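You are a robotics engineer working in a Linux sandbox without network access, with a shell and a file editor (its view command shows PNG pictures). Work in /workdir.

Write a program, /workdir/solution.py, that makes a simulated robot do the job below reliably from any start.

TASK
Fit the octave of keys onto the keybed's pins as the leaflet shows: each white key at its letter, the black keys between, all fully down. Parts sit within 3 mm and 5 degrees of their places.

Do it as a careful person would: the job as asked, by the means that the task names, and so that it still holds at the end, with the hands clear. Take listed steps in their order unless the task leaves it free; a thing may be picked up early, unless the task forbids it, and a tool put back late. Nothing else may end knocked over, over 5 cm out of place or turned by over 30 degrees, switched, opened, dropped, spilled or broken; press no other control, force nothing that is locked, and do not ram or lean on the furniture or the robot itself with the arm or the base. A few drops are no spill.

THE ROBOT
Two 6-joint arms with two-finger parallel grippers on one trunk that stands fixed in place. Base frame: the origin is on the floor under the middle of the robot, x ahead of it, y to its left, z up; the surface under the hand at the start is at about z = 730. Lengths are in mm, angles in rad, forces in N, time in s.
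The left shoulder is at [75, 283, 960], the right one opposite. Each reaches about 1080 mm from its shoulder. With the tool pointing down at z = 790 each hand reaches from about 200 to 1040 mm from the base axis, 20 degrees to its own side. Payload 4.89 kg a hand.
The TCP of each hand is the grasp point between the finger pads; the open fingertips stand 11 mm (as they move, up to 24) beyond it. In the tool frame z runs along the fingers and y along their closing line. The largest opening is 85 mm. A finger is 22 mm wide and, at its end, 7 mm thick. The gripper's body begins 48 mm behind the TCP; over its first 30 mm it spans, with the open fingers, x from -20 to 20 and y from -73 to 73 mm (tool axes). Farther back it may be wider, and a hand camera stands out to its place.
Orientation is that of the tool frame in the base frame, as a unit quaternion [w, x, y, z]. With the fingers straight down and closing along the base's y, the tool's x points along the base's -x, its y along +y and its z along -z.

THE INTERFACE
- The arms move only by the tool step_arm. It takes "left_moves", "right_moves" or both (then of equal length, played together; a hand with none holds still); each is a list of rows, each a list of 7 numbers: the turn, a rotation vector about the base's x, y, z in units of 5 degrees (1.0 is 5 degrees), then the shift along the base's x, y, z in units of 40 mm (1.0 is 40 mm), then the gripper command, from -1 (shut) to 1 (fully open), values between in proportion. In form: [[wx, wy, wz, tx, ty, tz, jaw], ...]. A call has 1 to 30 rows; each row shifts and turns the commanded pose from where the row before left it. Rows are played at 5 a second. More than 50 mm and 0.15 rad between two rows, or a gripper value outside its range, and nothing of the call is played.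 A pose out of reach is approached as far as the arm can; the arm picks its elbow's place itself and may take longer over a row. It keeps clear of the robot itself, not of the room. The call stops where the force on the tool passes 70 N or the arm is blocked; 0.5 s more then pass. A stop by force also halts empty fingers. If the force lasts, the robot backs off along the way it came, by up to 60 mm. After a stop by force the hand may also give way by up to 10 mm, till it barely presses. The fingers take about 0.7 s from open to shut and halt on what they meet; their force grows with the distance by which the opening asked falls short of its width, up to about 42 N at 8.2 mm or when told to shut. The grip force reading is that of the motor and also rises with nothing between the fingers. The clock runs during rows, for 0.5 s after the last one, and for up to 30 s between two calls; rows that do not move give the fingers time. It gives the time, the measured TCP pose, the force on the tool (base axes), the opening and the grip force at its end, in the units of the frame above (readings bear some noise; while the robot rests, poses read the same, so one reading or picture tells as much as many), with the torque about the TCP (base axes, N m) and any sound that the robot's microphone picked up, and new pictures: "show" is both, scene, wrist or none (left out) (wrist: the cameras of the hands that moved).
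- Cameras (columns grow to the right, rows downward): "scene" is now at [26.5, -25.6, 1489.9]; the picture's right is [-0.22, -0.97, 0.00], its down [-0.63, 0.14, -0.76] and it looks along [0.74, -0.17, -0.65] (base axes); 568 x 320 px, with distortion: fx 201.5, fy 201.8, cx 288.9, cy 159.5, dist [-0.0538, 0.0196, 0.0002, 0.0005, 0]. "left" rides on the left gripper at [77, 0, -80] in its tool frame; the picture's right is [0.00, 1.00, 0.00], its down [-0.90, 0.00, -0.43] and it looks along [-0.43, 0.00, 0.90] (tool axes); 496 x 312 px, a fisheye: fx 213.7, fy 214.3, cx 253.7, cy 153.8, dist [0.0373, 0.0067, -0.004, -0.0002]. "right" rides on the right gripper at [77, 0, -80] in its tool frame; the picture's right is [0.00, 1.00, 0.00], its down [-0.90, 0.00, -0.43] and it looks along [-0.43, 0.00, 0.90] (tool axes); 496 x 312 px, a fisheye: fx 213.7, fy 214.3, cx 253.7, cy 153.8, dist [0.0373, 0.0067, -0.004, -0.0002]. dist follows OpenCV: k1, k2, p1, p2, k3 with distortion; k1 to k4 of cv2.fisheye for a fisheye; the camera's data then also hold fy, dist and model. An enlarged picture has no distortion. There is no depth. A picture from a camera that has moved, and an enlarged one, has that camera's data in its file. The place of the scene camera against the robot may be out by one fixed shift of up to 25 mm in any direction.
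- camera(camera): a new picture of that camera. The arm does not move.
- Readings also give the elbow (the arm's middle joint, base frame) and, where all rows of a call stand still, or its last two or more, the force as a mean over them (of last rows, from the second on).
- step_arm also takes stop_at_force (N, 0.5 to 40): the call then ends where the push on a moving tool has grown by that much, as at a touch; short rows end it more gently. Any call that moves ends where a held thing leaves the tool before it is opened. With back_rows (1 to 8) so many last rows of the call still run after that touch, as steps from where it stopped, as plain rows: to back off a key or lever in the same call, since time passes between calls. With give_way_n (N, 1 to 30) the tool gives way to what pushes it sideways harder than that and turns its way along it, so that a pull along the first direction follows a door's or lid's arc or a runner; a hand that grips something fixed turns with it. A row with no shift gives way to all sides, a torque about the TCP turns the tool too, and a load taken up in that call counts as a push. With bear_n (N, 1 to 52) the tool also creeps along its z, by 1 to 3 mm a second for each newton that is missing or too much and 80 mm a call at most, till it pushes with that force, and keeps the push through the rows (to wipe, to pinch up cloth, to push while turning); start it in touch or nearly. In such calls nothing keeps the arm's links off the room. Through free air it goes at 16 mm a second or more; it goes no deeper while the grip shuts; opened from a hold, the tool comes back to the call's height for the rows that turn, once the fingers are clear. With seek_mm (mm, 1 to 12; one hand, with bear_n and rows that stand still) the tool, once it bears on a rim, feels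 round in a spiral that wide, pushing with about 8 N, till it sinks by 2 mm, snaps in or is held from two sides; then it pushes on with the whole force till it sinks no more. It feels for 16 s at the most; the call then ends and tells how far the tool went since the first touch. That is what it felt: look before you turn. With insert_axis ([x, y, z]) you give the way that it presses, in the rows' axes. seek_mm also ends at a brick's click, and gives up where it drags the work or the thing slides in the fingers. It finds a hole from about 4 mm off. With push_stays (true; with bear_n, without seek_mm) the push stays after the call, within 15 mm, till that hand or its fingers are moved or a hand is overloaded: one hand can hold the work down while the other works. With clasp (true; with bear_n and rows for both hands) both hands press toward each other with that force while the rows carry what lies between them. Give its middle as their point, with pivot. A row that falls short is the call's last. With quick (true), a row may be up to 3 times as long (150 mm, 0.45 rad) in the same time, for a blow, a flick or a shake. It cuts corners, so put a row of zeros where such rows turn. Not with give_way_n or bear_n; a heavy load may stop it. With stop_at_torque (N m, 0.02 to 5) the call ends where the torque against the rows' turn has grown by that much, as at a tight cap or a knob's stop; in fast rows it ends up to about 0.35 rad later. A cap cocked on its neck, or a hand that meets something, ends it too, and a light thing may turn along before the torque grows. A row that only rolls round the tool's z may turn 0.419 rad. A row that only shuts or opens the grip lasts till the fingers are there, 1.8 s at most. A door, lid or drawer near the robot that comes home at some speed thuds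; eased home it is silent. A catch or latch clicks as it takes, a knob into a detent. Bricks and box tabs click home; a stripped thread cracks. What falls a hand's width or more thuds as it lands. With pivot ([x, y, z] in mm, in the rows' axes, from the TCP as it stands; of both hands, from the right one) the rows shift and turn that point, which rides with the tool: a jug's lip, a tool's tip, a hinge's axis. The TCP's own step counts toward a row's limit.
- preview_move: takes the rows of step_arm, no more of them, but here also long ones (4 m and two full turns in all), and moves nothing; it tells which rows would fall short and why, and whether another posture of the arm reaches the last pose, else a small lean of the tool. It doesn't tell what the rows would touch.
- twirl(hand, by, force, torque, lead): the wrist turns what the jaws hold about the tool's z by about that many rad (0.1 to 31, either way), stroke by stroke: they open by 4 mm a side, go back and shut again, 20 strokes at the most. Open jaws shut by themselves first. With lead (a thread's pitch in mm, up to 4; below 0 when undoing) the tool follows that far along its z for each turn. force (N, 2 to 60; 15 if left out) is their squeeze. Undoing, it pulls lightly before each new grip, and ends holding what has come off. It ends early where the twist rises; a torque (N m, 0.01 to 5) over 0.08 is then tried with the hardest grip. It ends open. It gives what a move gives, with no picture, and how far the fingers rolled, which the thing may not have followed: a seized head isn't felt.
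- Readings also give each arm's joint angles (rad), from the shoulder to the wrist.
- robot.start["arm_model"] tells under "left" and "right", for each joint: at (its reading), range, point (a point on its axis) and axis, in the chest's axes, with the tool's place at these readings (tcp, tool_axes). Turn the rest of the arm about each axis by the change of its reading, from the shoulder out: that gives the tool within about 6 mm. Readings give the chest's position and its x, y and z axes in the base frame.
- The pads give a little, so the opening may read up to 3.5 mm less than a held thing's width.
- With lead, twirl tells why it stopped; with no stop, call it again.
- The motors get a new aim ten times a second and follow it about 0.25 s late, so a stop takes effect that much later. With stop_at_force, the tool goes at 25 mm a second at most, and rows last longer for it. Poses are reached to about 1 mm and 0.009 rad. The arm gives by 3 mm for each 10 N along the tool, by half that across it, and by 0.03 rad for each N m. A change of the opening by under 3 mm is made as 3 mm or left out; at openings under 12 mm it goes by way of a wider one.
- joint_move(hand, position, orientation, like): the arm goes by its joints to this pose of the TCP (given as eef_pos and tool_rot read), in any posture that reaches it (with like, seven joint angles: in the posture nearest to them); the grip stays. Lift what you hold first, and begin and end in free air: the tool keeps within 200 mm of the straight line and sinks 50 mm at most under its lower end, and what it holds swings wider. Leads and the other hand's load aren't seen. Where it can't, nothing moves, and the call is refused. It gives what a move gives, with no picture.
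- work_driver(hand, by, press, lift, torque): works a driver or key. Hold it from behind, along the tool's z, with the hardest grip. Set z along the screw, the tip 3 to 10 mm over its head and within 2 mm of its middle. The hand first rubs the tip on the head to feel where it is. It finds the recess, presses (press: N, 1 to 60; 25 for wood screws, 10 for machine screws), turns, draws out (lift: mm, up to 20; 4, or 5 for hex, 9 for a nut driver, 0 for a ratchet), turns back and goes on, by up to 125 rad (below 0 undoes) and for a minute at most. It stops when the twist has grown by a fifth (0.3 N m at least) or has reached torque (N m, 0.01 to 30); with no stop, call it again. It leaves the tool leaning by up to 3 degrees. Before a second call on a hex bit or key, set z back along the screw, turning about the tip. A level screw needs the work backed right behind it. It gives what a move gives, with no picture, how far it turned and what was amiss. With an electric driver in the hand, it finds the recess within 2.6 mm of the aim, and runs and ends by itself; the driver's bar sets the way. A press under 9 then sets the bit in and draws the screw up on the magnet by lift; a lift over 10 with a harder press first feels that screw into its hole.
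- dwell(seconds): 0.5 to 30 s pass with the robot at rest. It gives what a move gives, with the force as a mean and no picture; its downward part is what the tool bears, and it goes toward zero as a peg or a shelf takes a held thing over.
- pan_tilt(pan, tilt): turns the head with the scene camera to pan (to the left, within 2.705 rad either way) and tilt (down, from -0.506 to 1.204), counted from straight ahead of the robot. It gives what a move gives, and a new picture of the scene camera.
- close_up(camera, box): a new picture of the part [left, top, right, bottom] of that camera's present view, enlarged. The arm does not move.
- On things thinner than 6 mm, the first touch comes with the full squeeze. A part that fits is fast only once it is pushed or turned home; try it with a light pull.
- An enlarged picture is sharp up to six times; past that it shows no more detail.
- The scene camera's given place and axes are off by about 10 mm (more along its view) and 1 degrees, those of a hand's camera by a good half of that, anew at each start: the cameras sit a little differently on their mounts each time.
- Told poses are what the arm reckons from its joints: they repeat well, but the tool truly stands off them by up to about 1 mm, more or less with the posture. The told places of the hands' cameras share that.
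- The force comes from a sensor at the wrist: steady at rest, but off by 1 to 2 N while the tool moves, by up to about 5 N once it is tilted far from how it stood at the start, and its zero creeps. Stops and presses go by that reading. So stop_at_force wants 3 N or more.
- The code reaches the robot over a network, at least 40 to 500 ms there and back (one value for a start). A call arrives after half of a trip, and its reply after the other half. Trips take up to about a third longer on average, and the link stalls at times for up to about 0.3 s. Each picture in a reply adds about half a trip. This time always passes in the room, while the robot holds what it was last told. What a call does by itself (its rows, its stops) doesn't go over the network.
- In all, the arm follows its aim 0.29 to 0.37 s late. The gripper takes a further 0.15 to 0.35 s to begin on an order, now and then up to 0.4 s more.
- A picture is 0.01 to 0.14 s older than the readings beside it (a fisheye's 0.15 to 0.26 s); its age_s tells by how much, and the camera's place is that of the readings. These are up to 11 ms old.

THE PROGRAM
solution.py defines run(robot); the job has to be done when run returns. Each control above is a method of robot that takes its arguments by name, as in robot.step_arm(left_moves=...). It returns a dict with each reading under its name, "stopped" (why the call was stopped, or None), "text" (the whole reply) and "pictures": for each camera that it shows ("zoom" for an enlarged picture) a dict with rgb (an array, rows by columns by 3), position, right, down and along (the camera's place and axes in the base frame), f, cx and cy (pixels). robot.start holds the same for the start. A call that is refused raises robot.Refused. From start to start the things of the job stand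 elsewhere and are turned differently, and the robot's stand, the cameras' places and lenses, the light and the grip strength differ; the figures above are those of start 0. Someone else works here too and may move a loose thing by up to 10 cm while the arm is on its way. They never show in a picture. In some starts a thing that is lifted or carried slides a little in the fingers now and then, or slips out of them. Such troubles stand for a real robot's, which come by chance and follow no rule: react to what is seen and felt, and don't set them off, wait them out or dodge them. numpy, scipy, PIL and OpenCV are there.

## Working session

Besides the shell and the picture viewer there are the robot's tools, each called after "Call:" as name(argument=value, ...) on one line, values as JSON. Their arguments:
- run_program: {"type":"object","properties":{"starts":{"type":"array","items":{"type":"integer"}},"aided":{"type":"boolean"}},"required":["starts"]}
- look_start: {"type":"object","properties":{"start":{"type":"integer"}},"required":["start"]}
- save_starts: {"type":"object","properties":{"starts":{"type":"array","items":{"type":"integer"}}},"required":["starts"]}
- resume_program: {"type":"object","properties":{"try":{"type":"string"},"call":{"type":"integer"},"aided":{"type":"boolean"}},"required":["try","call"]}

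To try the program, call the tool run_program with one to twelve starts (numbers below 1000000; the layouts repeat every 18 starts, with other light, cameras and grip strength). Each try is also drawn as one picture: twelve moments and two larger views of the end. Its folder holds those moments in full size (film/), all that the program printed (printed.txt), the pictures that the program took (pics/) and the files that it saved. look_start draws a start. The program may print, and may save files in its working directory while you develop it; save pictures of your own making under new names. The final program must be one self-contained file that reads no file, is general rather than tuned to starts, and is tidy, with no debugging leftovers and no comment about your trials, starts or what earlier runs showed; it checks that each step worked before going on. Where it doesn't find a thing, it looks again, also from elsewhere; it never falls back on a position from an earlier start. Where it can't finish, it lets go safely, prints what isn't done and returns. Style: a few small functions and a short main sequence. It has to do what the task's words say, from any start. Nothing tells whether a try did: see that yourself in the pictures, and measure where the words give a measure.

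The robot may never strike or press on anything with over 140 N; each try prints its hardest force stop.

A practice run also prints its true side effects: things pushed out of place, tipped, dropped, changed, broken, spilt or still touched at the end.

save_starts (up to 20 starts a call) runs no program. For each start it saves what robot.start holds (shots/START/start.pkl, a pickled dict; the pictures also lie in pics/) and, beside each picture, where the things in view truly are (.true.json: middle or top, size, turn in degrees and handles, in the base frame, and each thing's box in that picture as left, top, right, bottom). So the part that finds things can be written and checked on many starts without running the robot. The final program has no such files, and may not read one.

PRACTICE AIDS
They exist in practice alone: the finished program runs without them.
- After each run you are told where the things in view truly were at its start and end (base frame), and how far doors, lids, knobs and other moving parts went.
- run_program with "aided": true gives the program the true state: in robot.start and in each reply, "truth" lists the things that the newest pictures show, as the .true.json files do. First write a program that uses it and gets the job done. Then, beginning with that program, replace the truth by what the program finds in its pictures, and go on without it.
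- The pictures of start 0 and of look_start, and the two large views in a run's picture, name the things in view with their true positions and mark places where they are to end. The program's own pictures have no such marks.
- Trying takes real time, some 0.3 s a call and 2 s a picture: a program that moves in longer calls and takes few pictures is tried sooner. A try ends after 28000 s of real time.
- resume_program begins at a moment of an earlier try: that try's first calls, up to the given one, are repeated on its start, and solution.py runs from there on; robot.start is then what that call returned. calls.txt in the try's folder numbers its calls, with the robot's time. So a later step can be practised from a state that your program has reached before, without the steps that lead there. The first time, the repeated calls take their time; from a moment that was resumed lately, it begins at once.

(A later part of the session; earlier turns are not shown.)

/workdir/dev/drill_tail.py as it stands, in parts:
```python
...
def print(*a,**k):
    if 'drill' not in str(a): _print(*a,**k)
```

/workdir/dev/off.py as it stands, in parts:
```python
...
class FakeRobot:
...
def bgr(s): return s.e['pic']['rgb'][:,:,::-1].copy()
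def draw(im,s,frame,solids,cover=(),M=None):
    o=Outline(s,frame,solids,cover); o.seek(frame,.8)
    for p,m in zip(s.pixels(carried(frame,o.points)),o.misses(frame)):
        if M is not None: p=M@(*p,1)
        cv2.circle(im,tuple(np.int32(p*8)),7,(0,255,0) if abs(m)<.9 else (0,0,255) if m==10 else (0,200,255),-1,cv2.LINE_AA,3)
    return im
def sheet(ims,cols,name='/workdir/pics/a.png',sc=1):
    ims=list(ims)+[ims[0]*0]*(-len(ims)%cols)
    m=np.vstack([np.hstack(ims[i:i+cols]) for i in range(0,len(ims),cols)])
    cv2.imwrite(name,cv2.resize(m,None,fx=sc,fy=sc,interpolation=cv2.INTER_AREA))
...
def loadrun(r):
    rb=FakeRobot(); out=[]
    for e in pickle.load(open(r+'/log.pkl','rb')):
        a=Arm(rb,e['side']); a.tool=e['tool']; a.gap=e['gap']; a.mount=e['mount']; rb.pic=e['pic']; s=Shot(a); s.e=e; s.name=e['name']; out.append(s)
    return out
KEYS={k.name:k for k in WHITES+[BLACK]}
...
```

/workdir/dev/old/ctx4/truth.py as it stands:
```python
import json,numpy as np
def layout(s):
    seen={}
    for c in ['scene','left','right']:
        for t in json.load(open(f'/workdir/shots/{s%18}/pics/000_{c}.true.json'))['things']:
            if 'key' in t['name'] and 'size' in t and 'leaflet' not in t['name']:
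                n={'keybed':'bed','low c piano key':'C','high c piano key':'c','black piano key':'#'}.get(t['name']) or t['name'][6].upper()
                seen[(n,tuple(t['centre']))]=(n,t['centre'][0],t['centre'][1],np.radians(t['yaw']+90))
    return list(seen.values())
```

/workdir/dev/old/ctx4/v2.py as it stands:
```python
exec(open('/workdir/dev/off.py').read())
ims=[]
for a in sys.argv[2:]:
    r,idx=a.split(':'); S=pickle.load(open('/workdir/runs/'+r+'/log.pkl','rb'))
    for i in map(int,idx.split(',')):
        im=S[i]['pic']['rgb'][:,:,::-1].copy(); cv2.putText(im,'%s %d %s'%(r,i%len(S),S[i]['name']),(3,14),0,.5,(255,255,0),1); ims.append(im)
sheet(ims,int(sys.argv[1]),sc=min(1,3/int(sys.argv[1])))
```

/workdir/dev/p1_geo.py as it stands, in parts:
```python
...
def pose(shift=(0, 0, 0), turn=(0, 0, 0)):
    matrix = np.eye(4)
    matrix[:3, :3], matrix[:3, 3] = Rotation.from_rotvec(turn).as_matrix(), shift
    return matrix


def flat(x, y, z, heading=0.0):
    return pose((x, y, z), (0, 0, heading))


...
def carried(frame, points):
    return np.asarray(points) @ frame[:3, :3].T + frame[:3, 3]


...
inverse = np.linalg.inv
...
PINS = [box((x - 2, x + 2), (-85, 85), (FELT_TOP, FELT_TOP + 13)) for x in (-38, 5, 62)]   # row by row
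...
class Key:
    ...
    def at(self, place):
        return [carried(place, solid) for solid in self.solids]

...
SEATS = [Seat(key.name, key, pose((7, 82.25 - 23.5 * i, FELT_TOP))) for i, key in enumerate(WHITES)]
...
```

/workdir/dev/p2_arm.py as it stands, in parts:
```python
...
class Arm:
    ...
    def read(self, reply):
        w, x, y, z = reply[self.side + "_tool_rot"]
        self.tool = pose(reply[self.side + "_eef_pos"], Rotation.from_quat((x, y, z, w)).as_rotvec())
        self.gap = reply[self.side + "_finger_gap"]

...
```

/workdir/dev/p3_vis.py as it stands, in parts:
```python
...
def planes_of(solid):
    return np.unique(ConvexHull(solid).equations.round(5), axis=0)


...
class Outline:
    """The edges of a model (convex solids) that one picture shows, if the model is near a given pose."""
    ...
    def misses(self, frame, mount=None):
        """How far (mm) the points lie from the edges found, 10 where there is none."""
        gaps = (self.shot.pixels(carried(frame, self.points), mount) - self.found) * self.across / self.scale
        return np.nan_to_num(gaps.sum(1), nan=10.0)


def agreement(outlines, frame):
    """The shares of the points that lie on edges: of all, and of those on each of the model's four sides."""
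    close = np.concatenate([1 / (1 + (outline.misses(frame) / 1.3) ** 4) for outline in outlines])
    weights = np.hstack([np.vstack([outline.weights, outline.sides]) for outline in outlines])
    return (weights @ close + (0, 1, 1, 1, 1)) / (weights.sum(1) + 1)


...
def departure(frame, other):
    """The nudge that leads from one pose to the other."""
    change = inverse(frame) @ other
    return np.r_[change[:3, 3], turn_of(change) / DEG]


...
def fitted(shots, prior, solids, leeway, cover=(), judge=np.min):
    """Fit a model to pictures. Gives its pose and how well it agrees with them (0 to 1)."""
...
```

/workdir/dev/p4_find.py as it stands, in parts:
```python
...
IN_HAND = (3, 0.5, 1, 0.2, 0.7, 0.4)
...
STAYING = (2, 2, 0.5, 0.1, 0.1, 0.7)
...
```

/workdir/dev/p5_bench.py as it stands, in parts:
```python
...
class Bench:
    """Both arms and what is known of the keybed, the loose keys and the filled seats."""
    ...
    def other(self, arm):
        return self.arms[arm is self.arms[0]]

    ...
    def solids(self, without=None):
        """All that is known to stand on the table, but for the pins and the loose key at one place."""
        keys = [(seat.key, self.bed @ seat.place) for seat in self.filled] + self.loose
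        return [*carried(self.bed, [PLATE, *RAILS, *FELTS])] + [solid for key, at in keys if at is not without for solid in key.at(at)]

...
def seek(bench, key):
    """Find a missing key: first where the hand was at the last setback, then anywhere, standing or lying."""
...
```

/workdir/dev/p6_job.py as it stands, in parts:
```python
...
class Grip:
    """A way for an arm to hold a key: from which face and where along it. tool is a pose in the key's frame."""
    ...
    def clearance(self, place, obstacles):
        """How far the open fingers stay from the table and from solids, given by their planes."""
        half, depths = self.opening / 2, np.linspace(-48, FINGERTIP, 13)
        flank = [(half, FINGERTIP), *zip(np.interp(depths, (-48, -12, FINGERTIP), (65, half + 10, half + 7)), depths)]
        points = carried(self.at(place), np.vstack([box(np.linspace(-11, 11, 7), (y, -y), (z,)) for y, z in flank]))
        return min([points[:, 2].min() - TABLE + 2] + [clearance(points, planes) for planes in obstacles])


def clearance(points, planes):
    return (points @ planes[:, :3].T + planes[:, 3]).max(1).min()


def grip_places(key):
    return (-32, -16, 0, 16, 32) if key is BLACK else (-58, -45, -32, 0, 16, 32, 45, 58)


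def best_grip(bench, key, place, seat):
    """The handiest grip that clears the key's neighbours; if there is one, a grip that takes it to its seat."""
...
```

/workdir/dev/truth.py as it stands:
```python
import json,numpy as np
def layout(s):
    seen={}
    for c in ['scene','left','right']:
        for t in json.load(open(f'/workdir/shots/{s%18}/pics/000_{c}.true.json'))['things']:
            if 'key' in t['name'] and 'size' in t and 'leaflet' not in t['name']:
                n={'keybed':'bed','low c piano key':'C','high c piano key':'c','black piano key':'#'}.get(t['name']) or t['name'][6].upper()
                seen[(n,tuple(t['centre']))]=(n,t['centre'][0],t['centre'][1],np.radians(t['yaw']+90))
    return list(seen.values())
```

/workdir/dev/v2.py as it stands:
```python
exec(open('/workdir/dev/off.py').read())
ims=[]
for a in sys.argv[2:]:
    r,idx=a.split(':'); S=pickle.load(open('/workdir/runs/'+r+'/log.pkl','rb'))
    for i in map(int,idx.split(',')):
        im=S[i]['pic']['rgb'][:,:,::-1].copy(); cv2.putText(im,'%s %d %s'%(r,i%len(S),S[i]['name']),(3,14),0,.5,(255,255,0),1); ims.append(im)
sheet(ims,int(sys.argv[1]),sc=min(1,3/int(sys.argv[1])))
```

```bash
cd /workdir; awk '/key=black/{f=1} f' runs/015_start13/trace.txt | cut -c1-170 | tail -62
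```

```text
 776 down touched=False off=[0.1 0.2 2.4 0.2 0.2 0.1]
 784 press proud=0.16
 785 plan key=black arm=right face=0 x=0 opening=21.20 suits=True
 793 hover#78 key=black seen=[0.9 0.5 -0.3 -0.0 0.0 0.0] agrees=0.96
 799 grasp gap=10.80 width=11.20 off=[0.6 0.1 0.2 0.1 0.0 -0.1]
 804 setback why=(drill drop) gap=19.50 at=[852.2 47.5 841.4]
 816 follow bed=[0.6 0.9 0.1 0.0 0.0 0.3] sure=0.91
 828 lying#82 x=852.16 y=47.53 key=black n=3 merit=0.90 place=[861.1 -4.5 769.1 2.9 0.0 0.7]
 828 survey n=3
 828 plan key=black arm=left face=0 x=0 opening=21.20 suits=True
 851 hover#83 key=black seen=[-0.5 -0.6 -0.0 0.0 0.0 -0.1] agrees=0.97
 857 grasp gap=10.80 width=11.20 off=[-0.3 -0.6 -0.4 -0.1 -0.1 -0.1]
 860 seat#84 key=black seen=[0.2 -0.3 0.0 0.0 0.4 0.4] agrees=0.98 bed=[0.4 0.4 0.4 0.0 0.0 0.4] sure=0.98 filled=10
 864 down touched=False off=[-0.0 -0.2 2.0 -0.1 0.1 -0.1]
 872 press proud=-0.25
 873 plan key=black arm=right face=0 x=0 opening=21.20 suits=True
 881 hover#85 key=black seen=[0.4 -0.0 -0.3 -0.0 0.0 0.2] agrees=0.96
 887 grasp gap=10.80 width=11.20 off=[-0.2 0.2 0.5 -0.2 -0.2 0.0]
 893 setback why=(drill drop) gap=19.50 at=[849.9 54.9 840.9]
 904 follow bed=[0.8 0.6 0.3 0.0 -0.0 0.2] sure=0.83
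 917 lying#89 x=849.70 y=55.27 key=black n=3 merit=0.87 place=[856.3 50.9 767.6 2.6 1.0 35.8]
 917 survey n=2
 917 plan key=black arm=left face=0 x=0 opening=21.20 suits=True
 943 hover#90 key=black seen=[-0.0 0.3 -0.2 0.0 0.0 -0.4] agrees=0.96
 946 setback why=the fingers met something gap=21.20 at=[853.9 95.7 799.9]
 953 follow bed=[0.6 0.7 0.2 0.0 0.0 0.2] sure=0.83
 966 lying#94 x=853.79 y=96.43 key=black n=3 merit=0.83 place=[857.2 50.0 767.2 3.8 1.0 34.0]
 966 survey n=2
 966 plan key=black arm=left face=0 x=0 opening=21.20 suits=True
 992 hover#95 key=black seen=[-0.3 -0.0 -0.3 0.0 0.0 0.4] agrees=0.95
 995 setback why=the fingers met something gap=21.20 at=[854.1 97.1 801.0]
1001 follow bed=[0.7 0.4 0.0 0.0 0.0 0.4] sure=0.82
1013 lying#99 x=853.25 y=98.48 key=black n=3 merit=0.86 place=[857.3 49.9 767.4 3.8 1.0 33.5]
1013 survey n=2
1013 plan key=black arm=right face=1 x=-16 opening=41.50 suits=False
1041 hover#100 key=black seen=[-0.7 -0.3 -1.3 0.0 -0.2 -0.0] agrees=0.78
1045 setback why=the fingers met something gap=41.50 at=[841.9 46.3 800.4]
1056 follow bed=[0.9 0.7 0.4 0.0 -0.0 0.3] sure=0.82
1069 lying#104 x=841.40 y=45.61 key=black n=3 merit=0.80 place=[856.5 50.6 767.2 3.4 1.0 35.4]
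1096 lying#108 x=856.45 y=50.58 key=black n=4 merit=0.93 place=[856.5 50.5 767.0 3.5 1.0 35.7]
1096 survey n=2
1096 plan key=black arm=left face=0 x=16 opening=21.20 suits=False
1126 hover#109 key=black seen=[0.1 0.3 -0.3 0.0 0.0 0.2] agrees=0.96
1130 setback why=the fingers met something gap=21.20 at=[870.4 96.8 799.9]
1136 follow bed=[0.5 0.5 0.3 0.0 0.0 0.3] sure=0.82
1148 lying#113 x=870.33 y=96.75 key=black n=3 merit=0.85 place=[857.0 49.7 767.6 3.6 1.0 33.4]
1148 survey n=2
1148 plan key=black arm=right face=1 x=-32 opening=41.50 suits=False
1175 hover#114 key=black seen=[-0.4 -0.2 -0.7 0.0 -0.1 0.0] agrees=0.70
1178 setback why=the fingers met something gap=41.20 at=[824.9 45.7 801.2]
1190 follow bed=[0.1 0.5 0.3 0.0 0.0 0.2] sure=0.83
1203 lying#118 x=824.97 y=45.33 key=black n=3 merit=0.83 place=[856.4 50.7 767.6 3.4 1.0 35.2]
1203 survey n=2
1203 plan key=black arm=left face=0 x=-16 opening=21.20 suits=False
1230 hover#119 key=black seen=[0.5 0.5 -0.3 0.0 0.0 0.2] agrees=0.96
1233 setback why=the fingers met something gap=21.50 at=[838.5 94.7 800.2]
1240 follow bed=[0.6 0.7 0.4 0.0 0.0 0.2] sure=0.82
1253 lying#123 x=838.52 y=95.42 key=black n=3 merit=0.82 place=[857.0 50.1 767.6 3.6 1.0 34.1]
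1253 survey n=2
1253 plan key=black arm=left face=0 x=32 opening=21.20 suits=False
1279 hover#124 key=black seen=[0.1 -0.1 -0.2 0.0 0.0 0.5] agrees=0.97
1283 setback why=the fingers met something gap=21.20 at=[888.6 101.2 800.5]
```

```bash
cd /workdir; grep -v "plan\|press\|down\|grasp\|follow\|meeting" runs/015_start12/trace.txt | grep -v "hover.*agrees=0.9\|seat#.*agrees=0.9" | cut -c1-150
```

```text
  28 calibrate agrees=[9.9 9.7 9.9 9.9] mount=[6.9 6.8 -3.0 -0.4 -0.0 0.2]
  53 calibrate agrees=[9.4 8.1 9.5 9.5] mount=[1.5 -2.0 -5.1 -0.1 -0.5 0.4]
  84 survey n=13
 169 setback why=stopped in row 2 (left hand): the held thing left the tool; the commanded pose is now the measured one gap=0.00 at=[753.1 323.1 830.6
 186 lying#25 x=753.19 y=322.90 key=E n=3 merit=1.06 place=[762.0 338.3 729.8 3.5 0.0 0.1]
 186 survey n=11
 228 lying#29 x=529.90 y=167.90 key=E n=3 merit=1.06 place=[530.1 172.1 729.8 0.2 0.0 0.1]
 264 setback why=stopped in row 10 (left hand): the held thing left the tool; the commanded pose is now the measured one gap=0.00 at=[641.4 157.2 830.
 283 lying#34 x=641.09 y=157.58 key=E n=3 merit=0.96 place=[608.7 170.8 729.6 39.7 0.0 0.3]
 283 survey n=11
 360 setback why=(drill drop) gap=22.00 at=[862.4 -146.6 834.4]
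 386 lying#43 x=858.31 y=-147.82 key=F n=3 merit=0.76 place=[848.9 -191.6 750.3 -27.5 2.0 1.6]
 408 lying#47 x=848.89 y=-191.61 key=F n=4 merit=0.92 place=[848.9 -191.5 750.4 -27.5 2.0 0.6]
 408 survey n=10
 430 hover#48 key=F seen=[0.2 0.1 -0.2 0.0 0.0 -0.0] agrees=0.86
 437 hand over heading=0 flip=0 x=-32
 457 hand over heading=180 flip=0 x=0
 519 lying#53 x=530.00 y=177.00 key=F n=3 merit=1.03 place=[527.7 173.0 729.8 0.3 0.0 0.2]
 580 hover#57 key=G seen=[0.1 -0.2 -0.1 0.0 0.0 0.1] agrees=0.89
 593 seat#58 key=G seen=[2.7 -0.2 -0.5 0.0 -0.7 -0.0] agrees=0.26 bed=[1.4 -0.7 0.7 0.0 -0.0 0.2] sure=0.92 filled=4
 593 setback why=the key or the keybed is not as expected gap=12.30 at=[809.1 182.6 831.0]
 624 lying#62 x=530.20 y=173.35 key=G n=3 merit=1.08 place=[531.3 172.3 730.1 -0.1 0.0 0.3]
 624 survey n=9
 650 setback why=the grip missed the key gap=0.00 at=[530.6 173.7 765.7]
 671 lying#67 x=530.40 y=172.85 key=G n=3 merit=1.01 place=[497.6 245.8 729.7 2.6 0.0 0.2]
 671 survey n=9
 747 setback why=(drill drop) gap=20.30 at=[808.6 182.8 831.4]
 765 lying#74 x=808.86 y=182.94 key=A n=3 merit=1.08 place=[806.4 167.3 768.9 150.3 0.0 0.6]
 765 survey n=8
 841 setback why=(drill drop) gap=22.00 at=[778.2 111.2 830.8]
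 861 lying#82 x=778.00 y=111.16 key=B n=3 merit=1.00 place=[771.9 98.7 769.2 75.1 0.0 0.3]
 861 survey n=7
 890 hover#83 key=B seen=[-0.3 -0.1 -0.4 0.0 -0.0 -0.0] agrees=0.86
 945 lying#88 x=530.10 y=172.90 key=C (high) n=3 merit=1.07 place=[530.1 172.8 730.2 0.2 0.0 0.2]
 991 setback why=stopped in row 23 (left hand): the held thing left the tool; the commanded pose is now the measured one gap=0.00 at=[794.0 247.6 830.
1010 lying#93 x=793.72 y=248.09 key=C (high) n=3 merit=0.71 place=[795.8 305.3 751.8 -15.4 2.0 7.0]
1042 lying#97 x=795.77 y=305.29 key=C (high) n=4 merit=0.76 place=[793.0 294.5 741.0 164.7 3.0 0.8]
1042 survey n=6
1082 hover#98 key=C (high) seen=[0.6 -0.2 -0.3 0.0 0.0 -0.0] agrees=0.89
1090 hand over heading=0 flip=0 x=-32
1137 lying#102 x=497.30 y=170.80 key=C (high) n=3 merit=1.08 place=[528.6 171.1 729.8 -0.0 0.0 0.1]
1210 setback why=(drill drop) gap=19.60 at=[829.1 57.5 840.9]
1232 lying#109 x=828.41 y=57.40 key=black n=3 merit=0.66 place=[821.5 28.1 745.2 -109.8 3.0 12.8]
1265 lying#113 x=821.53 y=28.06 key=black n=4 merit=0.79 place=[821.6 28.1 745.2 70.1 1.0 12.3]
1265 survey n=5
1302 hover#114 key=black seen=[0.3 -0.2 -1.6 0.0 0.7 -0.0] agrees=0.83
1310 hand over heading=0 flip=0 x=-32
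1350 lying#118 x=497.60 y=171.70 key=black n=3 merit=0.92 place=[528.8 172.4 730.0 0.1 0.0 0.3]
1404 lying#122 x=530.00 y=111.60 key=black n=3 merit=0.95 place=[530.9 111.5 730.2 0.1 0.0 0.1]
1474 hover#126 key=black seen=[-0.4 -0.2 -0.1 0.0 -0.0 0.4] agrees=0.88
1490 setback why=(drill drop) gap=19.90 at=[765.3 134.8 839.6]
1508 lying#130 x=765.14 y=134.71 key=black n=3 merit=0.95 place=[751.7 137.1 769.0 157.4 0.0 0.2]
1508 survey n=4
1530 hover#131 key=black seen=[0.1 -0.2 0.4 -0.0 0.0 -0.9] agrees=0.80
1584 lying#136 x=530.50 y=171.70 key=black n=3 merit=0.94 place=[530.5 171.5 730.3 -0.2 0.0 0.9]
1615 setback why=(drill drop) gap=19.60 at=[665.1 172.9 840.5]
1634 lying#141 x=665.17 y=172.73 key=black n=3 merit=0.91 place=[656.1 171.4 735.9 86.1 3.0 1.5]
1634 survey n=3
1646 hover#142 key=black seen=[0.2 0.2 -0.4 -0.0 0.1 0.0] agrees=0.89
1654 hand over heading=0 flip=0 x=-32
1699 lying#146 x=497.30 y=172.90 key=black n=3 merit=0.91 place=[528.8 173.1 730.5 0.0 0.0 0.5]
1735 setback why=stopped in row 10 (left hand): the held thing left the tool; the commanded pose is now the measured one gap=0.00 at=[629.1 172.8 840.
1756 lying#151 x=629.00 y=172.83 key=black n=3 merit=0.94 place=[604.0 172.0 730.3 53.1 0.0 0.4]
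1756 survey n=3
1780 hover#152 key=black seen=[0.3 -0.4 -0.0 0.0 -0.0 0.1] agrees=0.87
1827 setback why=(drill drop) gap=19.60 at=[782.6 198.9 839.4]
1846 lying#158 x=782.50 y=199.00 key=black n=3 merit=0.91 place=[789.5 216.7 769.0 -173.2 0.0 0.9]
1846 survey n=2
1928 lying#164 x=489.50 y=173.00 key=black n=3 merit=0.94 place=[528.9 173.1 730.6 0.4 0.0 0.1]
1955 hover#165 key=black seen=[0.8 -0.4 -0.0 0.0 0.0 -0.0] agrees=0.86
1965 setback why=stopped in row 9 (left hand): the held thing left the tool; the commanded pose is now the measured one gap=0.00 at=[624.0 192.6 840.9
1986 lying#169 x=624.27 y=192.64 key=black n=3 merit=0.92 place=[598.8 186.8 730.2 47.4 0.0 0.2]
1986 survey n=1
2015 hover#170 key=black seen=[0.4 -0.3 0.0 0.0 -0.0 0.1] agrees=0.87
2047 end#173 bed=[1.3 -0.8 -0.1 -0.0 -0.1 0.4]
2047 check seat=C off=[-0.4 -0.1 -0.0 -0.0 0.0 -0.0] agrees=0.96 rev=0.57 letter=0.16
2047 check seat=D off=[0.2 0.1 -0.0 -0.0 -0.0 0.2] agrees=0.98 rev=0.42 letter=0.17
2047 check seat=E off=[0.3 0.2 -0.3 -0.0 0.0 0.1] agrees=0.97 rev=0.60 letter=0.14
2047 check seat=F off=[-0.0 0.7 -0.0 -0.0 0.0 0.1] agrees=0.93 rev=0.56 letter=0.13
2047 check seat=G off=[0.4 0.1 -0.2 0.0 0.0 0.2] agrees=0.95 rev=0.28 letter=0.15
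2047 check seat=A off=[0.0 -0.4 -0.2 0.0 0.0 0.0] agrees=0.92 rev=0.29 letter=0.16
2047 check seat=B off=[-0.7 0.0 -0.5 0.0 0.0 -0.0] agrees=0.98 rev=0.71 letter=0.15
2047 check seat=C (high) off=[-0.2 -0.5 -0.3 0.0 0.0 -0.3] agrees=0.94 rev=0.95 letter=0.16
2047 check seat=C sharp off=[-1.1 -0.0 0.1 0.0 -0.0 -0.1] agrees=0.76 rev=0.68 letter=0.00
2047 check seat=D sharp off=[-0.5 -0.3 0.6 0.0 0.0 0.1] agrees=0.56 rev=0.63 letter=0.00
2047 check seat=F sharp off=[-0.0 0.1 0.2 0.0 0.0 0.4] agrees=0.81 rev=0.69 letter=0.00
2047 check seat=G sharp off=[-0.1 -0.1 0.1 -0.0 0.0 -0.1] agrees=0.91 rev=0.73 letter=0.00
2047 check seat=A sharp off=[-0.9 0.7 -0.0 -0.0 0.0 0.2] agrees=0.66 rev=0.71 letter=0.00
2047 setback why=a key does not sit as it should gap=85.10 at=[813.6 163.2 857.0]
2069 lying#177 x=812.98 y=163.21 key=black n=3 merit=0.68 place=[771.1 117.7 756.0 -7.5 0.0 44.3]
2094 lying#181 x=771.14 y=117.65 key=black n=4 merit=0.82 place=[774.9 131.9 748.9 174.0 0.0 0.4]
2352 survey n=1
2368 lying#226 x=840 y=172.23 key=black n=3 merit=0.73 place=[785.1 226.1 749.1 174.4 0.0 2.2]
2395 lying#230 x=785.11 y=226.13 key=black n=4 merit=0.83 place=[785.3 225.0 749.2 174.4 0.0 0.6]
2425 end#232 bed=[1.4 -0.4 -0.0 0.0 -0.1 0.4]
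2425 check seat=C off=[-0.4 -0.2 -0.0 -0.0 0.0 0.0] agrees=0.97 rev=0.58 letter=0.16
2425 check seat=D off=[0.2 -0.0 -0.1 -0.0 -0.0 0.3] agrees=0.98 rev=0.37 letter=0.17
2425 check seat=E off=[0.3 0.0 -0.3 -0.0 -0.0 0.2] agrees=0.97 rev=0.61 letter=0.14
2425 check seat=F off=[-0.2 0.2 -0.3 -0.0 0.0 -0.0] agrees=0.97 rev=0.53 letter=0.13
2425 check seat=G off=[0.4 0.0 -0.1 0.0 -0.0 0.3] agrees=0.90 rev=0.37 letter=0.15
2425 check seat=A off=[0.0 -0.2 -0.2 0.0 -0.0 -0.2] agrees=0.98 rev=0.23 letter=0.16
2425 check seat=B off=[-0.7 0.2 -0.3 0.0 -0.0 0.0] agrees=0.97 rev=0.70 letter=0.16
2425 check seat=C (high) off=[0.0 -0.1 0.1 -0.0 0.0 -0.2] agrees=0.87 rev=0.85 letter=0.16
2425 check seat=C sharp off=[-1.3 0.6 -0.5 0.0 0.0 0.6] agrees=0.85 rev=0.73 letter=0.00
2425 check seat=D sharp off=[-0.8 -0.3 0.5 -0.0 -0.0 0.2] agrees=0.71 rev=0.61 letter=0.00
2425 check seat=F sharp off=[-0.4 -0.0 0.2 -0.0 0.0 0.4] agrees=0.89 rev=0.80 letter=0.00
2425 check seat=G sharp off=[-0.4 -0.1 0.3 -0.0 0.0 -0.1] agrees=0.89 rev=0.62 letter=0.00
2425 check seat=A sharp off=[-1.1 0.8 0.3 -0.0 0.0 0.2] agrees=0.87 rev=0.68 letter=0.00
```

```bash
cd /workdir; export OMP_NUM_THREADS=1; python3 dev/v2.py 3 015_start13:90,100,106 015_start12:58,172,173 && echo ok; cat > dev/t22.py <<'E'
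exec(open('/workdir/dev/off.py').read())
S=loadrun('/workdir/runs/015_start13')
e=S[90].e; place=e['seen']; key=KEYS['black']; bed=S[84].e['bed']
print('in bed',inverse(bed)@place)
rb=FakeRobot(); bench=Bench(rb); bench.bed=bed; bench.filled=SEATS[:11]; bench.loose=[(key,place)]
g=best_grip(bench,key,place,bed@SEATS[11].place)
names=['plate']+['rail']*4+['felt']*3+[s.name for s in bench.filled for _ in s.key.solids]+['pins']*3
obs=[planes_of(s) for s in [*bench.solids(without=place),*carried(bed,PINS)]]
print(g.x,g.opening,g.face,[(n,round(g.clearance(place,[o]),1)) for n,o in zip(names,obs) if g.clearance(place,[o])<8])
print('goal',g.at(place)[:3,3], 'stopped at', (inverse(g.at(place))@np.r_[853.9,95.7,799.9,1]))
print(inverse(bed)@g.at(place))
for x in grip_places(key):
  for face in (1,0):
    print(x,face,[round(Grip(bench.arms[0],key,face,x,0,0,r).clearance(place,obs),1) for r in (5,3)])
E
python3 dev/t22.py
```

```text
ok
in bed [[  1.    -0.     0.02  34.89]
 [ -0.01   0.59   0.81 -28.75]
 [ -0.01  -0.81   0.59  37.19]
 [  0.     0.     0.     1.  ]]
0 21.2 0 [('C', np.float64(0.3)), ('D', np.float64(5.2)), ('F', np.float64(2.8)), ('G', np.float64(2.3)), ('C sharp', np.float64(-2.4)), ('D sharp', np.float64(-0.9)), ('F sharp', np.float64(-3.9))]
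goal [852.44  88.39 794.33] stopped at [-2.57 -0.32 -8.94  1.  ]
[[-1.   -0.    0.07 33.61]
 [-0.06  0.59 -0.81  8.87]
 [-0.04 -0.81 -0.58 64.35]
 [ 0.    0.    0.    1.  ]]
-32 1 [np.float64(-5.5), np.float64(-5.4)]
-32 0 [np.float64(-3.7), np.float64(-4.8)]
-16 1 [np.float64(-5.3), np.float64(-5.6)]
-16 0 [np.float64(-3.9), np.float64(-5.0)]
0 1 [np.float64(-5.1), np.float64(-5.8)]
0 0 [np.float64(-4.1), np.float64(-5.2)]
16 1 [np.float64(-4.9), np.float64(-6.0)]
16 0 [np.float64(-4.3), np.float64(-5.4)]
32 1 [np.float64(-4.7), np.float64(-6.1)]
32 0 [np.float64(-4.5), np.float64(-5.5)]
```

View /workdir/pics/a.png

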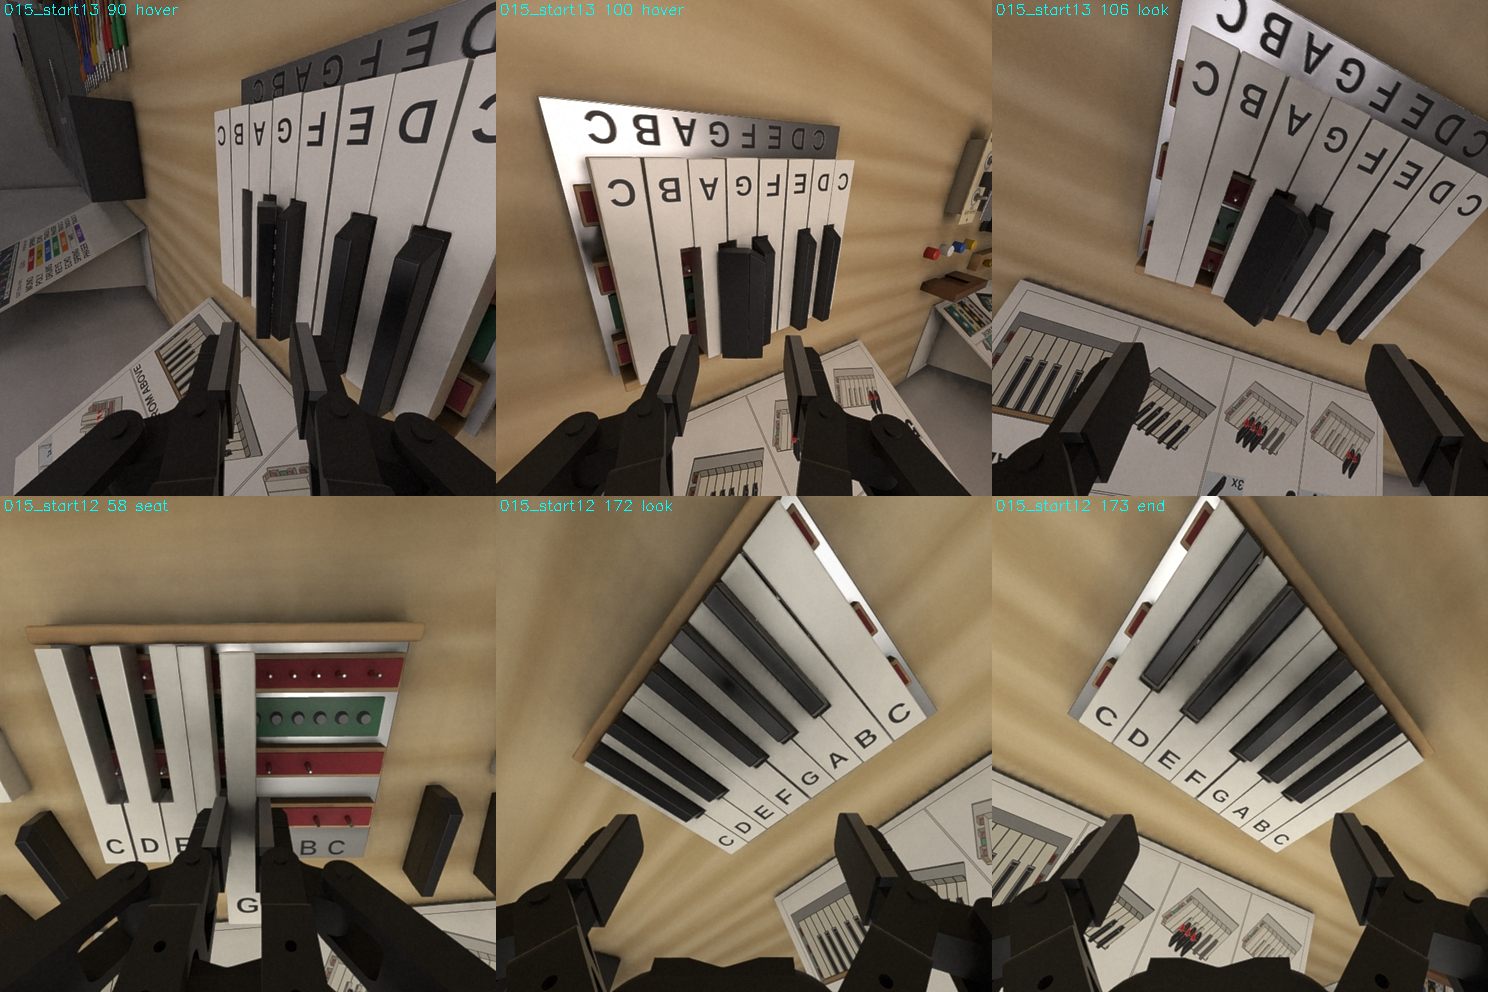

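```bash
cd /workdir; export OMP_NUM_THREADS=1; cat > dev/t24.py <<'E'
exec(open('/workdir/dev/off.py').read())
ims=[]
S=loadrun('/workdir/runs/015_start12')
s=S[58]; e=s.e; k=KEYS[e['key']]
for name,f in (('prior',e['prior']),('in hand',fitted([s],e['prior'],k.solids,IN_HAND)[0]),('slid',e['seen'])):
    o=Outline(s,f,k.solids); o.seek(f,.8); print(name,departure(e['prior'],f),agreement([o],f),[np.round(o.misses(f)[sd>0],1) for sd in o.sides[:2]])
    z=3; M=np.array([[z,0,-z*160],[0,z,-z*120]],float); im=cv2.warpAffine(bgr(s),M,(500,950),flags=cv2.INTER_CUBIC)
    ims.append(draw(im,s,f,k.solids,(),M))
sheet(ims,3)
E
python3 dev/t24.py; grep -B4 -A1 "seat#58" runs/015_start12/trace.txt | cut -c1-150; cat runs/015_*/trace.txt | grep "seat#" | sed 's/.*key=\(.*\) seen=\(.*\) agrees=\([0-9.]*\).*/\3 \1 \2/' | sort | head -12
```

```text
prior [-0.  0.  0.  0.  0. -0.] [0.95 1.   1.   0.99 1.  ] [array([ 0. ,  0. ,  0. ,  0. , -0.1, -0.1, -0.1, -0.2, -0.2]), array([], dtype=float64)]
in hand [ 2.54 -0.21 -0.03  0.01  0.01  0.01] [0.85 1.   0.33 0.99 0.94] [array([ 0. , -0.1, -0.1, -0.2, -0.2,  0.1, -0. , -0. , -0. ]), array([-2.3, -2.2, -2.2])]
slid [ 2.72 -0.21 -0.47  0.   -0.7  -0.  ] [0.83 1.   0.27 0.99 0.94] [array([ 0.2, -0.1, -0.1, -0.1, -0. , -0. ,  0. ,  0. ,  0. ]), array([ 2.3, 10. , 10. ])]
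 572 press proud=-1.34
 573 plan key=G arm=left face=0 x=0 opening=22.25 suits=True
 580 hover#57 key=G seen=[0.1 -0.2 -0.1 0.0 0.0 0.1] agrees=0.89
 586 grasp gap=12.30 width=12.25 off=[-0.6 0.3 0.2 -0.0 0.0 0.0]
 593 seat#58 key=G seen=[2.7 -0.2 -0.5 0.0 -0.7 -0.0] agrees=0.26 bed=[1.4 -0.7 0.7 0.0 -0.0 0.2] sure=0.92 filled=4
 593 setback why=the key or the keybed is not as expected gap=12.30 at=[809.1 182.6 831.0]
0.26 G [2.7 -0.2 -0.5 0.0 -0.7 -0.0]
0.80 D [-0.0 -0.1 0.2 0.0 -0.2 -0.0]
0.85 F [0.1 0.1 0.4 -0.0 -0.1 0.5]
0.87 G [0.1 -0.1 0.2 0.0 -0.5 0.2]
0.88 black [0.6 0.1 0.0 -0.0 0.4 0.1]
0.90 B [0.3 -0.4 0.4 0.0 -0.1 0.0]
0.90 C (high) [-0.0 -0.7 0.3 0.0 0.1 0.2]
0.91 B [-0.4 0.2 0.0 -0.0 -0.2 0.5]
0.91 E [-0.3 -0.1 0.2 0.0 -0.2 0.1]
0.92 A [-3.0 0.0 -0.1 0.0 0.0 0.1]
0.92 C [-1.7 -0.1 -0.1 0.0 -0.1 0.1]
0.92 C [0.4 0.1 0.3 -0.0 -0.1 0.5]
```

View /workdir/pics/a.png

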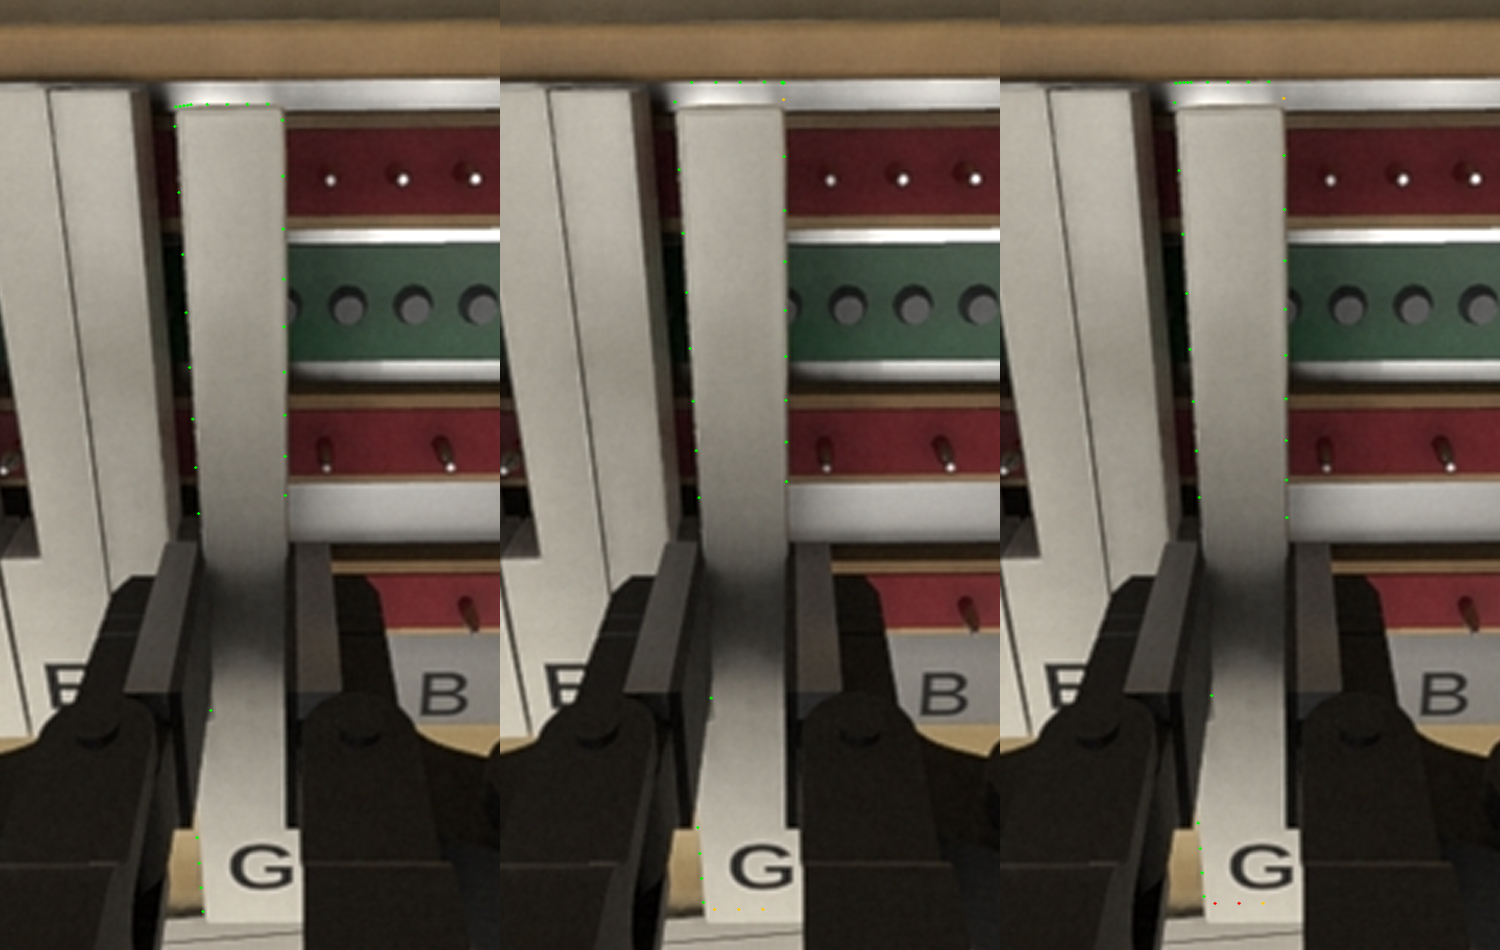

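```bash
cd /workdir; export OMP_NUM_THREADS=1; cat > dev/t27.py <<'E'
exec(open('/workdir/dev/off.py').read())
for r in ['015_start11','015_start12','015_start14']:
    S=loadrun('/workdir/runs/'+r)
    for i,s in enumerate(S):
        if s.name!='end': continue
        shots=S[i-1:i+1]; bed=s.e['bed']; print(r,i)
        for seat in SEATS[8:]:
            key, seated = seat.key, bed @ seat.place
            cover = [solid for other in SEATS if other is not seat for solid in other.key.at(bed @ other.place)]
            res=[fitted(shots, seated @ flat(0, 0, 0, flip), key.solids, STAYING, cover, np.array) for flip in (0, np.pi)]
            up=fitted(shots, seated @ pose((0,0,5)), key.solids, STAYING, cover, np.array)
            print('  ',seat.name,res[0][1],res[1][1],departure(seated@flat(0,0,0,np.pi),res[1][0])[:3],'| 5 up',up[1],departure(seated,up[0])[2].round(1))
E
python3 dev/t27.py; grep check runs/015_start1[14]/trace.txt | cut -c1-150 | grep -v sharp
```

```text
015_start11 113
   C sharp [0.87 0.9  0.74 1.   0.96] [0.8  0.72 0.63 0.95 1.  ] [-5.7   0.43  0.31] | 5 up [0.77 0.44 0.67 0.96 1.  ] 4.6
   D sharp [0.88 0.94 0.76 1.   0.97] [0.82 0.69 0.71 0.95 1.  ] [-6.41  0.65  0.31] | 5 up [0.78 0.54 0.7  0.95 0.98] 4.9
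   F sharp [0.91 0.91 0.84 1.   0.97] [0.74 0.75 0.49 0.93 0.94] [-2.42 -0.03 -0.13] | 5 up [0.82 0.5  0.82 0.96 0.98] 4.7
   G sharp [0.92 0.92 0.89 1.   0.96] [0.8  0.73 0.65 0.93 0.98] [-2.44  0.13 -0.12] | 5 up [0.85 0.58 0.9  0.99 0.87] 5.1
   A sharp [0.87 0.88 0.88 0.94 0.83] [0.82 0.87 0.76 0.79 0.95] [-6.67 -0.87  0.2 ] | 5 up [0.85 0.72 0.9  0.95 0.83] 4.9
015_start12 173
   C sharp [0.88 0.83 0.76 1.   1.  ] [0.85 0.92 0.68 0.96 0.97] [-5.77  0.15  0.19] | 5 up [0.77 0.86 0.74 0.98 0.63] 4.5
   D sharp [0.87 0.56 0.89 1.   0.99] [0.78 0.63 0.64 1.   0.96] [0.16 0.32 0.52] | 5 up [0.69 0.91 0.78 0.54 0.62] 5.3
   F sharp [0.94 0.81 0.96 1.   1.  ] [0.83 0.86 0.69 0.96 0.96] [-1.89 -0.08  0.  ] | 5 up [0.78 0.91 0.69 0.93 0.75] 4.9
   G sharp [0.95 0.91 0.92 1.   1.  ] [0.85 0.73 0.75 0.99 0.98] [-1.69  0.11 -0.05] | 5 up [0.81 0.96 0.82 0.6  0.98] 6.0
   A sharp [0.86 0.66 0.87 1.   0.91] [0.82 0.71 0.77 0.9  0.96] [-1.62 -0.67 -0.11] | 5 up [0.76 0.9  0.7  0.6  1.  ] 5.9
015_start12 232
   C sharp [0.9  0.85 0.87 1.   0.98] [0.86 0.92 0.73 0.97 0.97] [-5.6  -0.62 -0.54] | 5 up [0.78 0.89 0.7  0.97 0.7 ] 5.0
   D sharp [0.91 0.71 0.91 1.   1.  ] [0.8  0.61 0.71 0.96 0.96] [-1.73  0.33  0.49] | 5 up [0.73 0.86 0.78 0.7  0.64] 4.9
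   F sharp [0.96 0.89 0.98 1.   1.  ] [0.88 0.88 0.8  0.96 0.96] [-2.03  0.02  0.1 ] | 5 up [0.77 0.94 0.7  0.86 0.73] 4.9
   G sharp [0.94 0.94 0.89 1.   1.  ] [0.82 0.62 0.75 0.98 0.97] [-1.53  0.09  0.21] | 5 up [0.81 0.96 0.81 0.6  0.98] 6.0
   A sharp [0.91 0.9  0.87 1.   0.93] [0.8  0.68 0.73 0.91 0.96] [-1.49 -0.74  0.2 ] | 5 up [0.75 0.83 0.71 0.59 1.  ] 5.9
015_start14 90
   C sharp [0.86 0.93 0.91 0.94 0.75] [0.77 0.77 0.79 0.74 0.97] [-1.77 -1.02 -0.15] | 5 up [0.84 0.75 0.91 0.87 0.84] 5.1
   D sharp [0.86 0.92 0.81 0.98 0.83] [0.78 0.67 0.69 0.98 0.87] [-1.95  0.35  0.09] | 5 up [0.84 0.56 0.9  0.94 0.92] 5.0
   F sharp [0.91 0.95 0.82 0.98 1.  ] [0.8  0.71 0.63 0.95 0.98] [-1.82  0.04  0.02] | 5 up [0.8  0.52 0.77 0.91 0.99] 4.9
   G sharp [0.88 0.81 0.82 0.94 1.  ] [0.81 0.75 0.64 1.   0.94] [-5.91 -0.19  0.22] | 5 up [0.75 0.56 0.68 0.86 0.96] 4.9
   A sharp [0.89 0.9  0.8  0.95 1.  ] [0.81 0.77 0.63 1.   0.95] [-6.14 -0.2   0.2 ] | 5 up [0.75 0.5  0.68 0.91 0.96] 4.8
runs/015_start11/trace.txt:1290 check seat=C off=[-0.6 0.2 0.1 -0.0 0.0 -0.5] agrees=0.99 rev=0.70 letter=0.17
runs/015_start11/trace.txt:1290 check seat=D off=[-0.1 0.1 0.1 -0.0 0.0 -0.3] agrees=0.96 rev=0.13 letter=0.17
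runs/015_start11/trace.txt:1290 check seat=E off=[-0.0 0.2 0.0 -0.0 -0.0 0.1] agrees=0.96 rev=0.59 letter=0.15
runs/015_start11/trace.txt:1290 check seat=F off=[0.3 0.2 -0.1 -0.0 -0.0 -0.2] agrees=0.96 rev=0.62 letter=0.13
runs/015_start11/trace.txt:1290 check seat=G off=[0.2 0.3 -0.2 -0.0 -0.0 -0.1] agrees=0.97 rev=0.25 letter=0.15
runs/015_start11/trace.txt:1290 check seat=A off=[-0.3 0.3 -0.1 -0.0 -0.0 0.2] agrees=0.94 rev=0.22 letter=0.15
runs/015_start11/trace.txt:1290 check seat=B off=[0.3 -0.1 -0.3 -0.0 -0.0 0.2] agrees=0.98 rev=0.67 letter=0.14
runs/015_start11/trace.txt:1290 check seat=C (high) off=[-0.3 0.3 -0.2 -0.0 -0.0 0.3] agrees=0.96 rev=0.96 letter=0.16
runs/015_start14/trace.txt:1062 check seat=C off=[0.0 0.1 -0.2 0.0 -0.0 -0.3] agrees=0.99 rev=0.63 letter=0.16
runs/015_start14/trace.txt:1062 check seat=D off=[-0.1 -0.3 -0.2 -0.0 0.0 0.3] agrees=0.98 rev=0.28 letter=0.16
runs/015_start14/trace.txt:1062 check seat=E off=[0.1 -0.3 -0.2 0.0 -0.0 0.3] agrees=0.98 rev=0.64 letter=0.14
runs/015_start14/trace.txt:1062 check seat=F off=[0.4 -0.1 -0.1 0.0 0.0 0.1] agrees=0.96 rev=0.53 letter=0.13
runs/015_start14/trace.txt:1062 check seat=G off=[0.3 0.3 -0.1 0.0 0.0 0.0] agrees=0.97 rev=0.40 letter=0.16
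runs/015_start14/trace.txt:1062 check seat=A off=[-0.2 -0.3 -0.0 0.0 -0.0 0.0] agrees=0.97 rev=0.35 letter=0.16
runs/015_start14/trace.txt:1062 check seat=B off=[-0.1 0.4 -0.1 0.0 0.0 0.2] agrees=0.98 rev=0.62 letter=0.16
runs/015_start14/trace.txt:1062 check seat=C (high) off=[0.7 -0.7 -0.1 0.0 0.0 0.2] agrees=0.99 rev=0.99 letter=0.16
```

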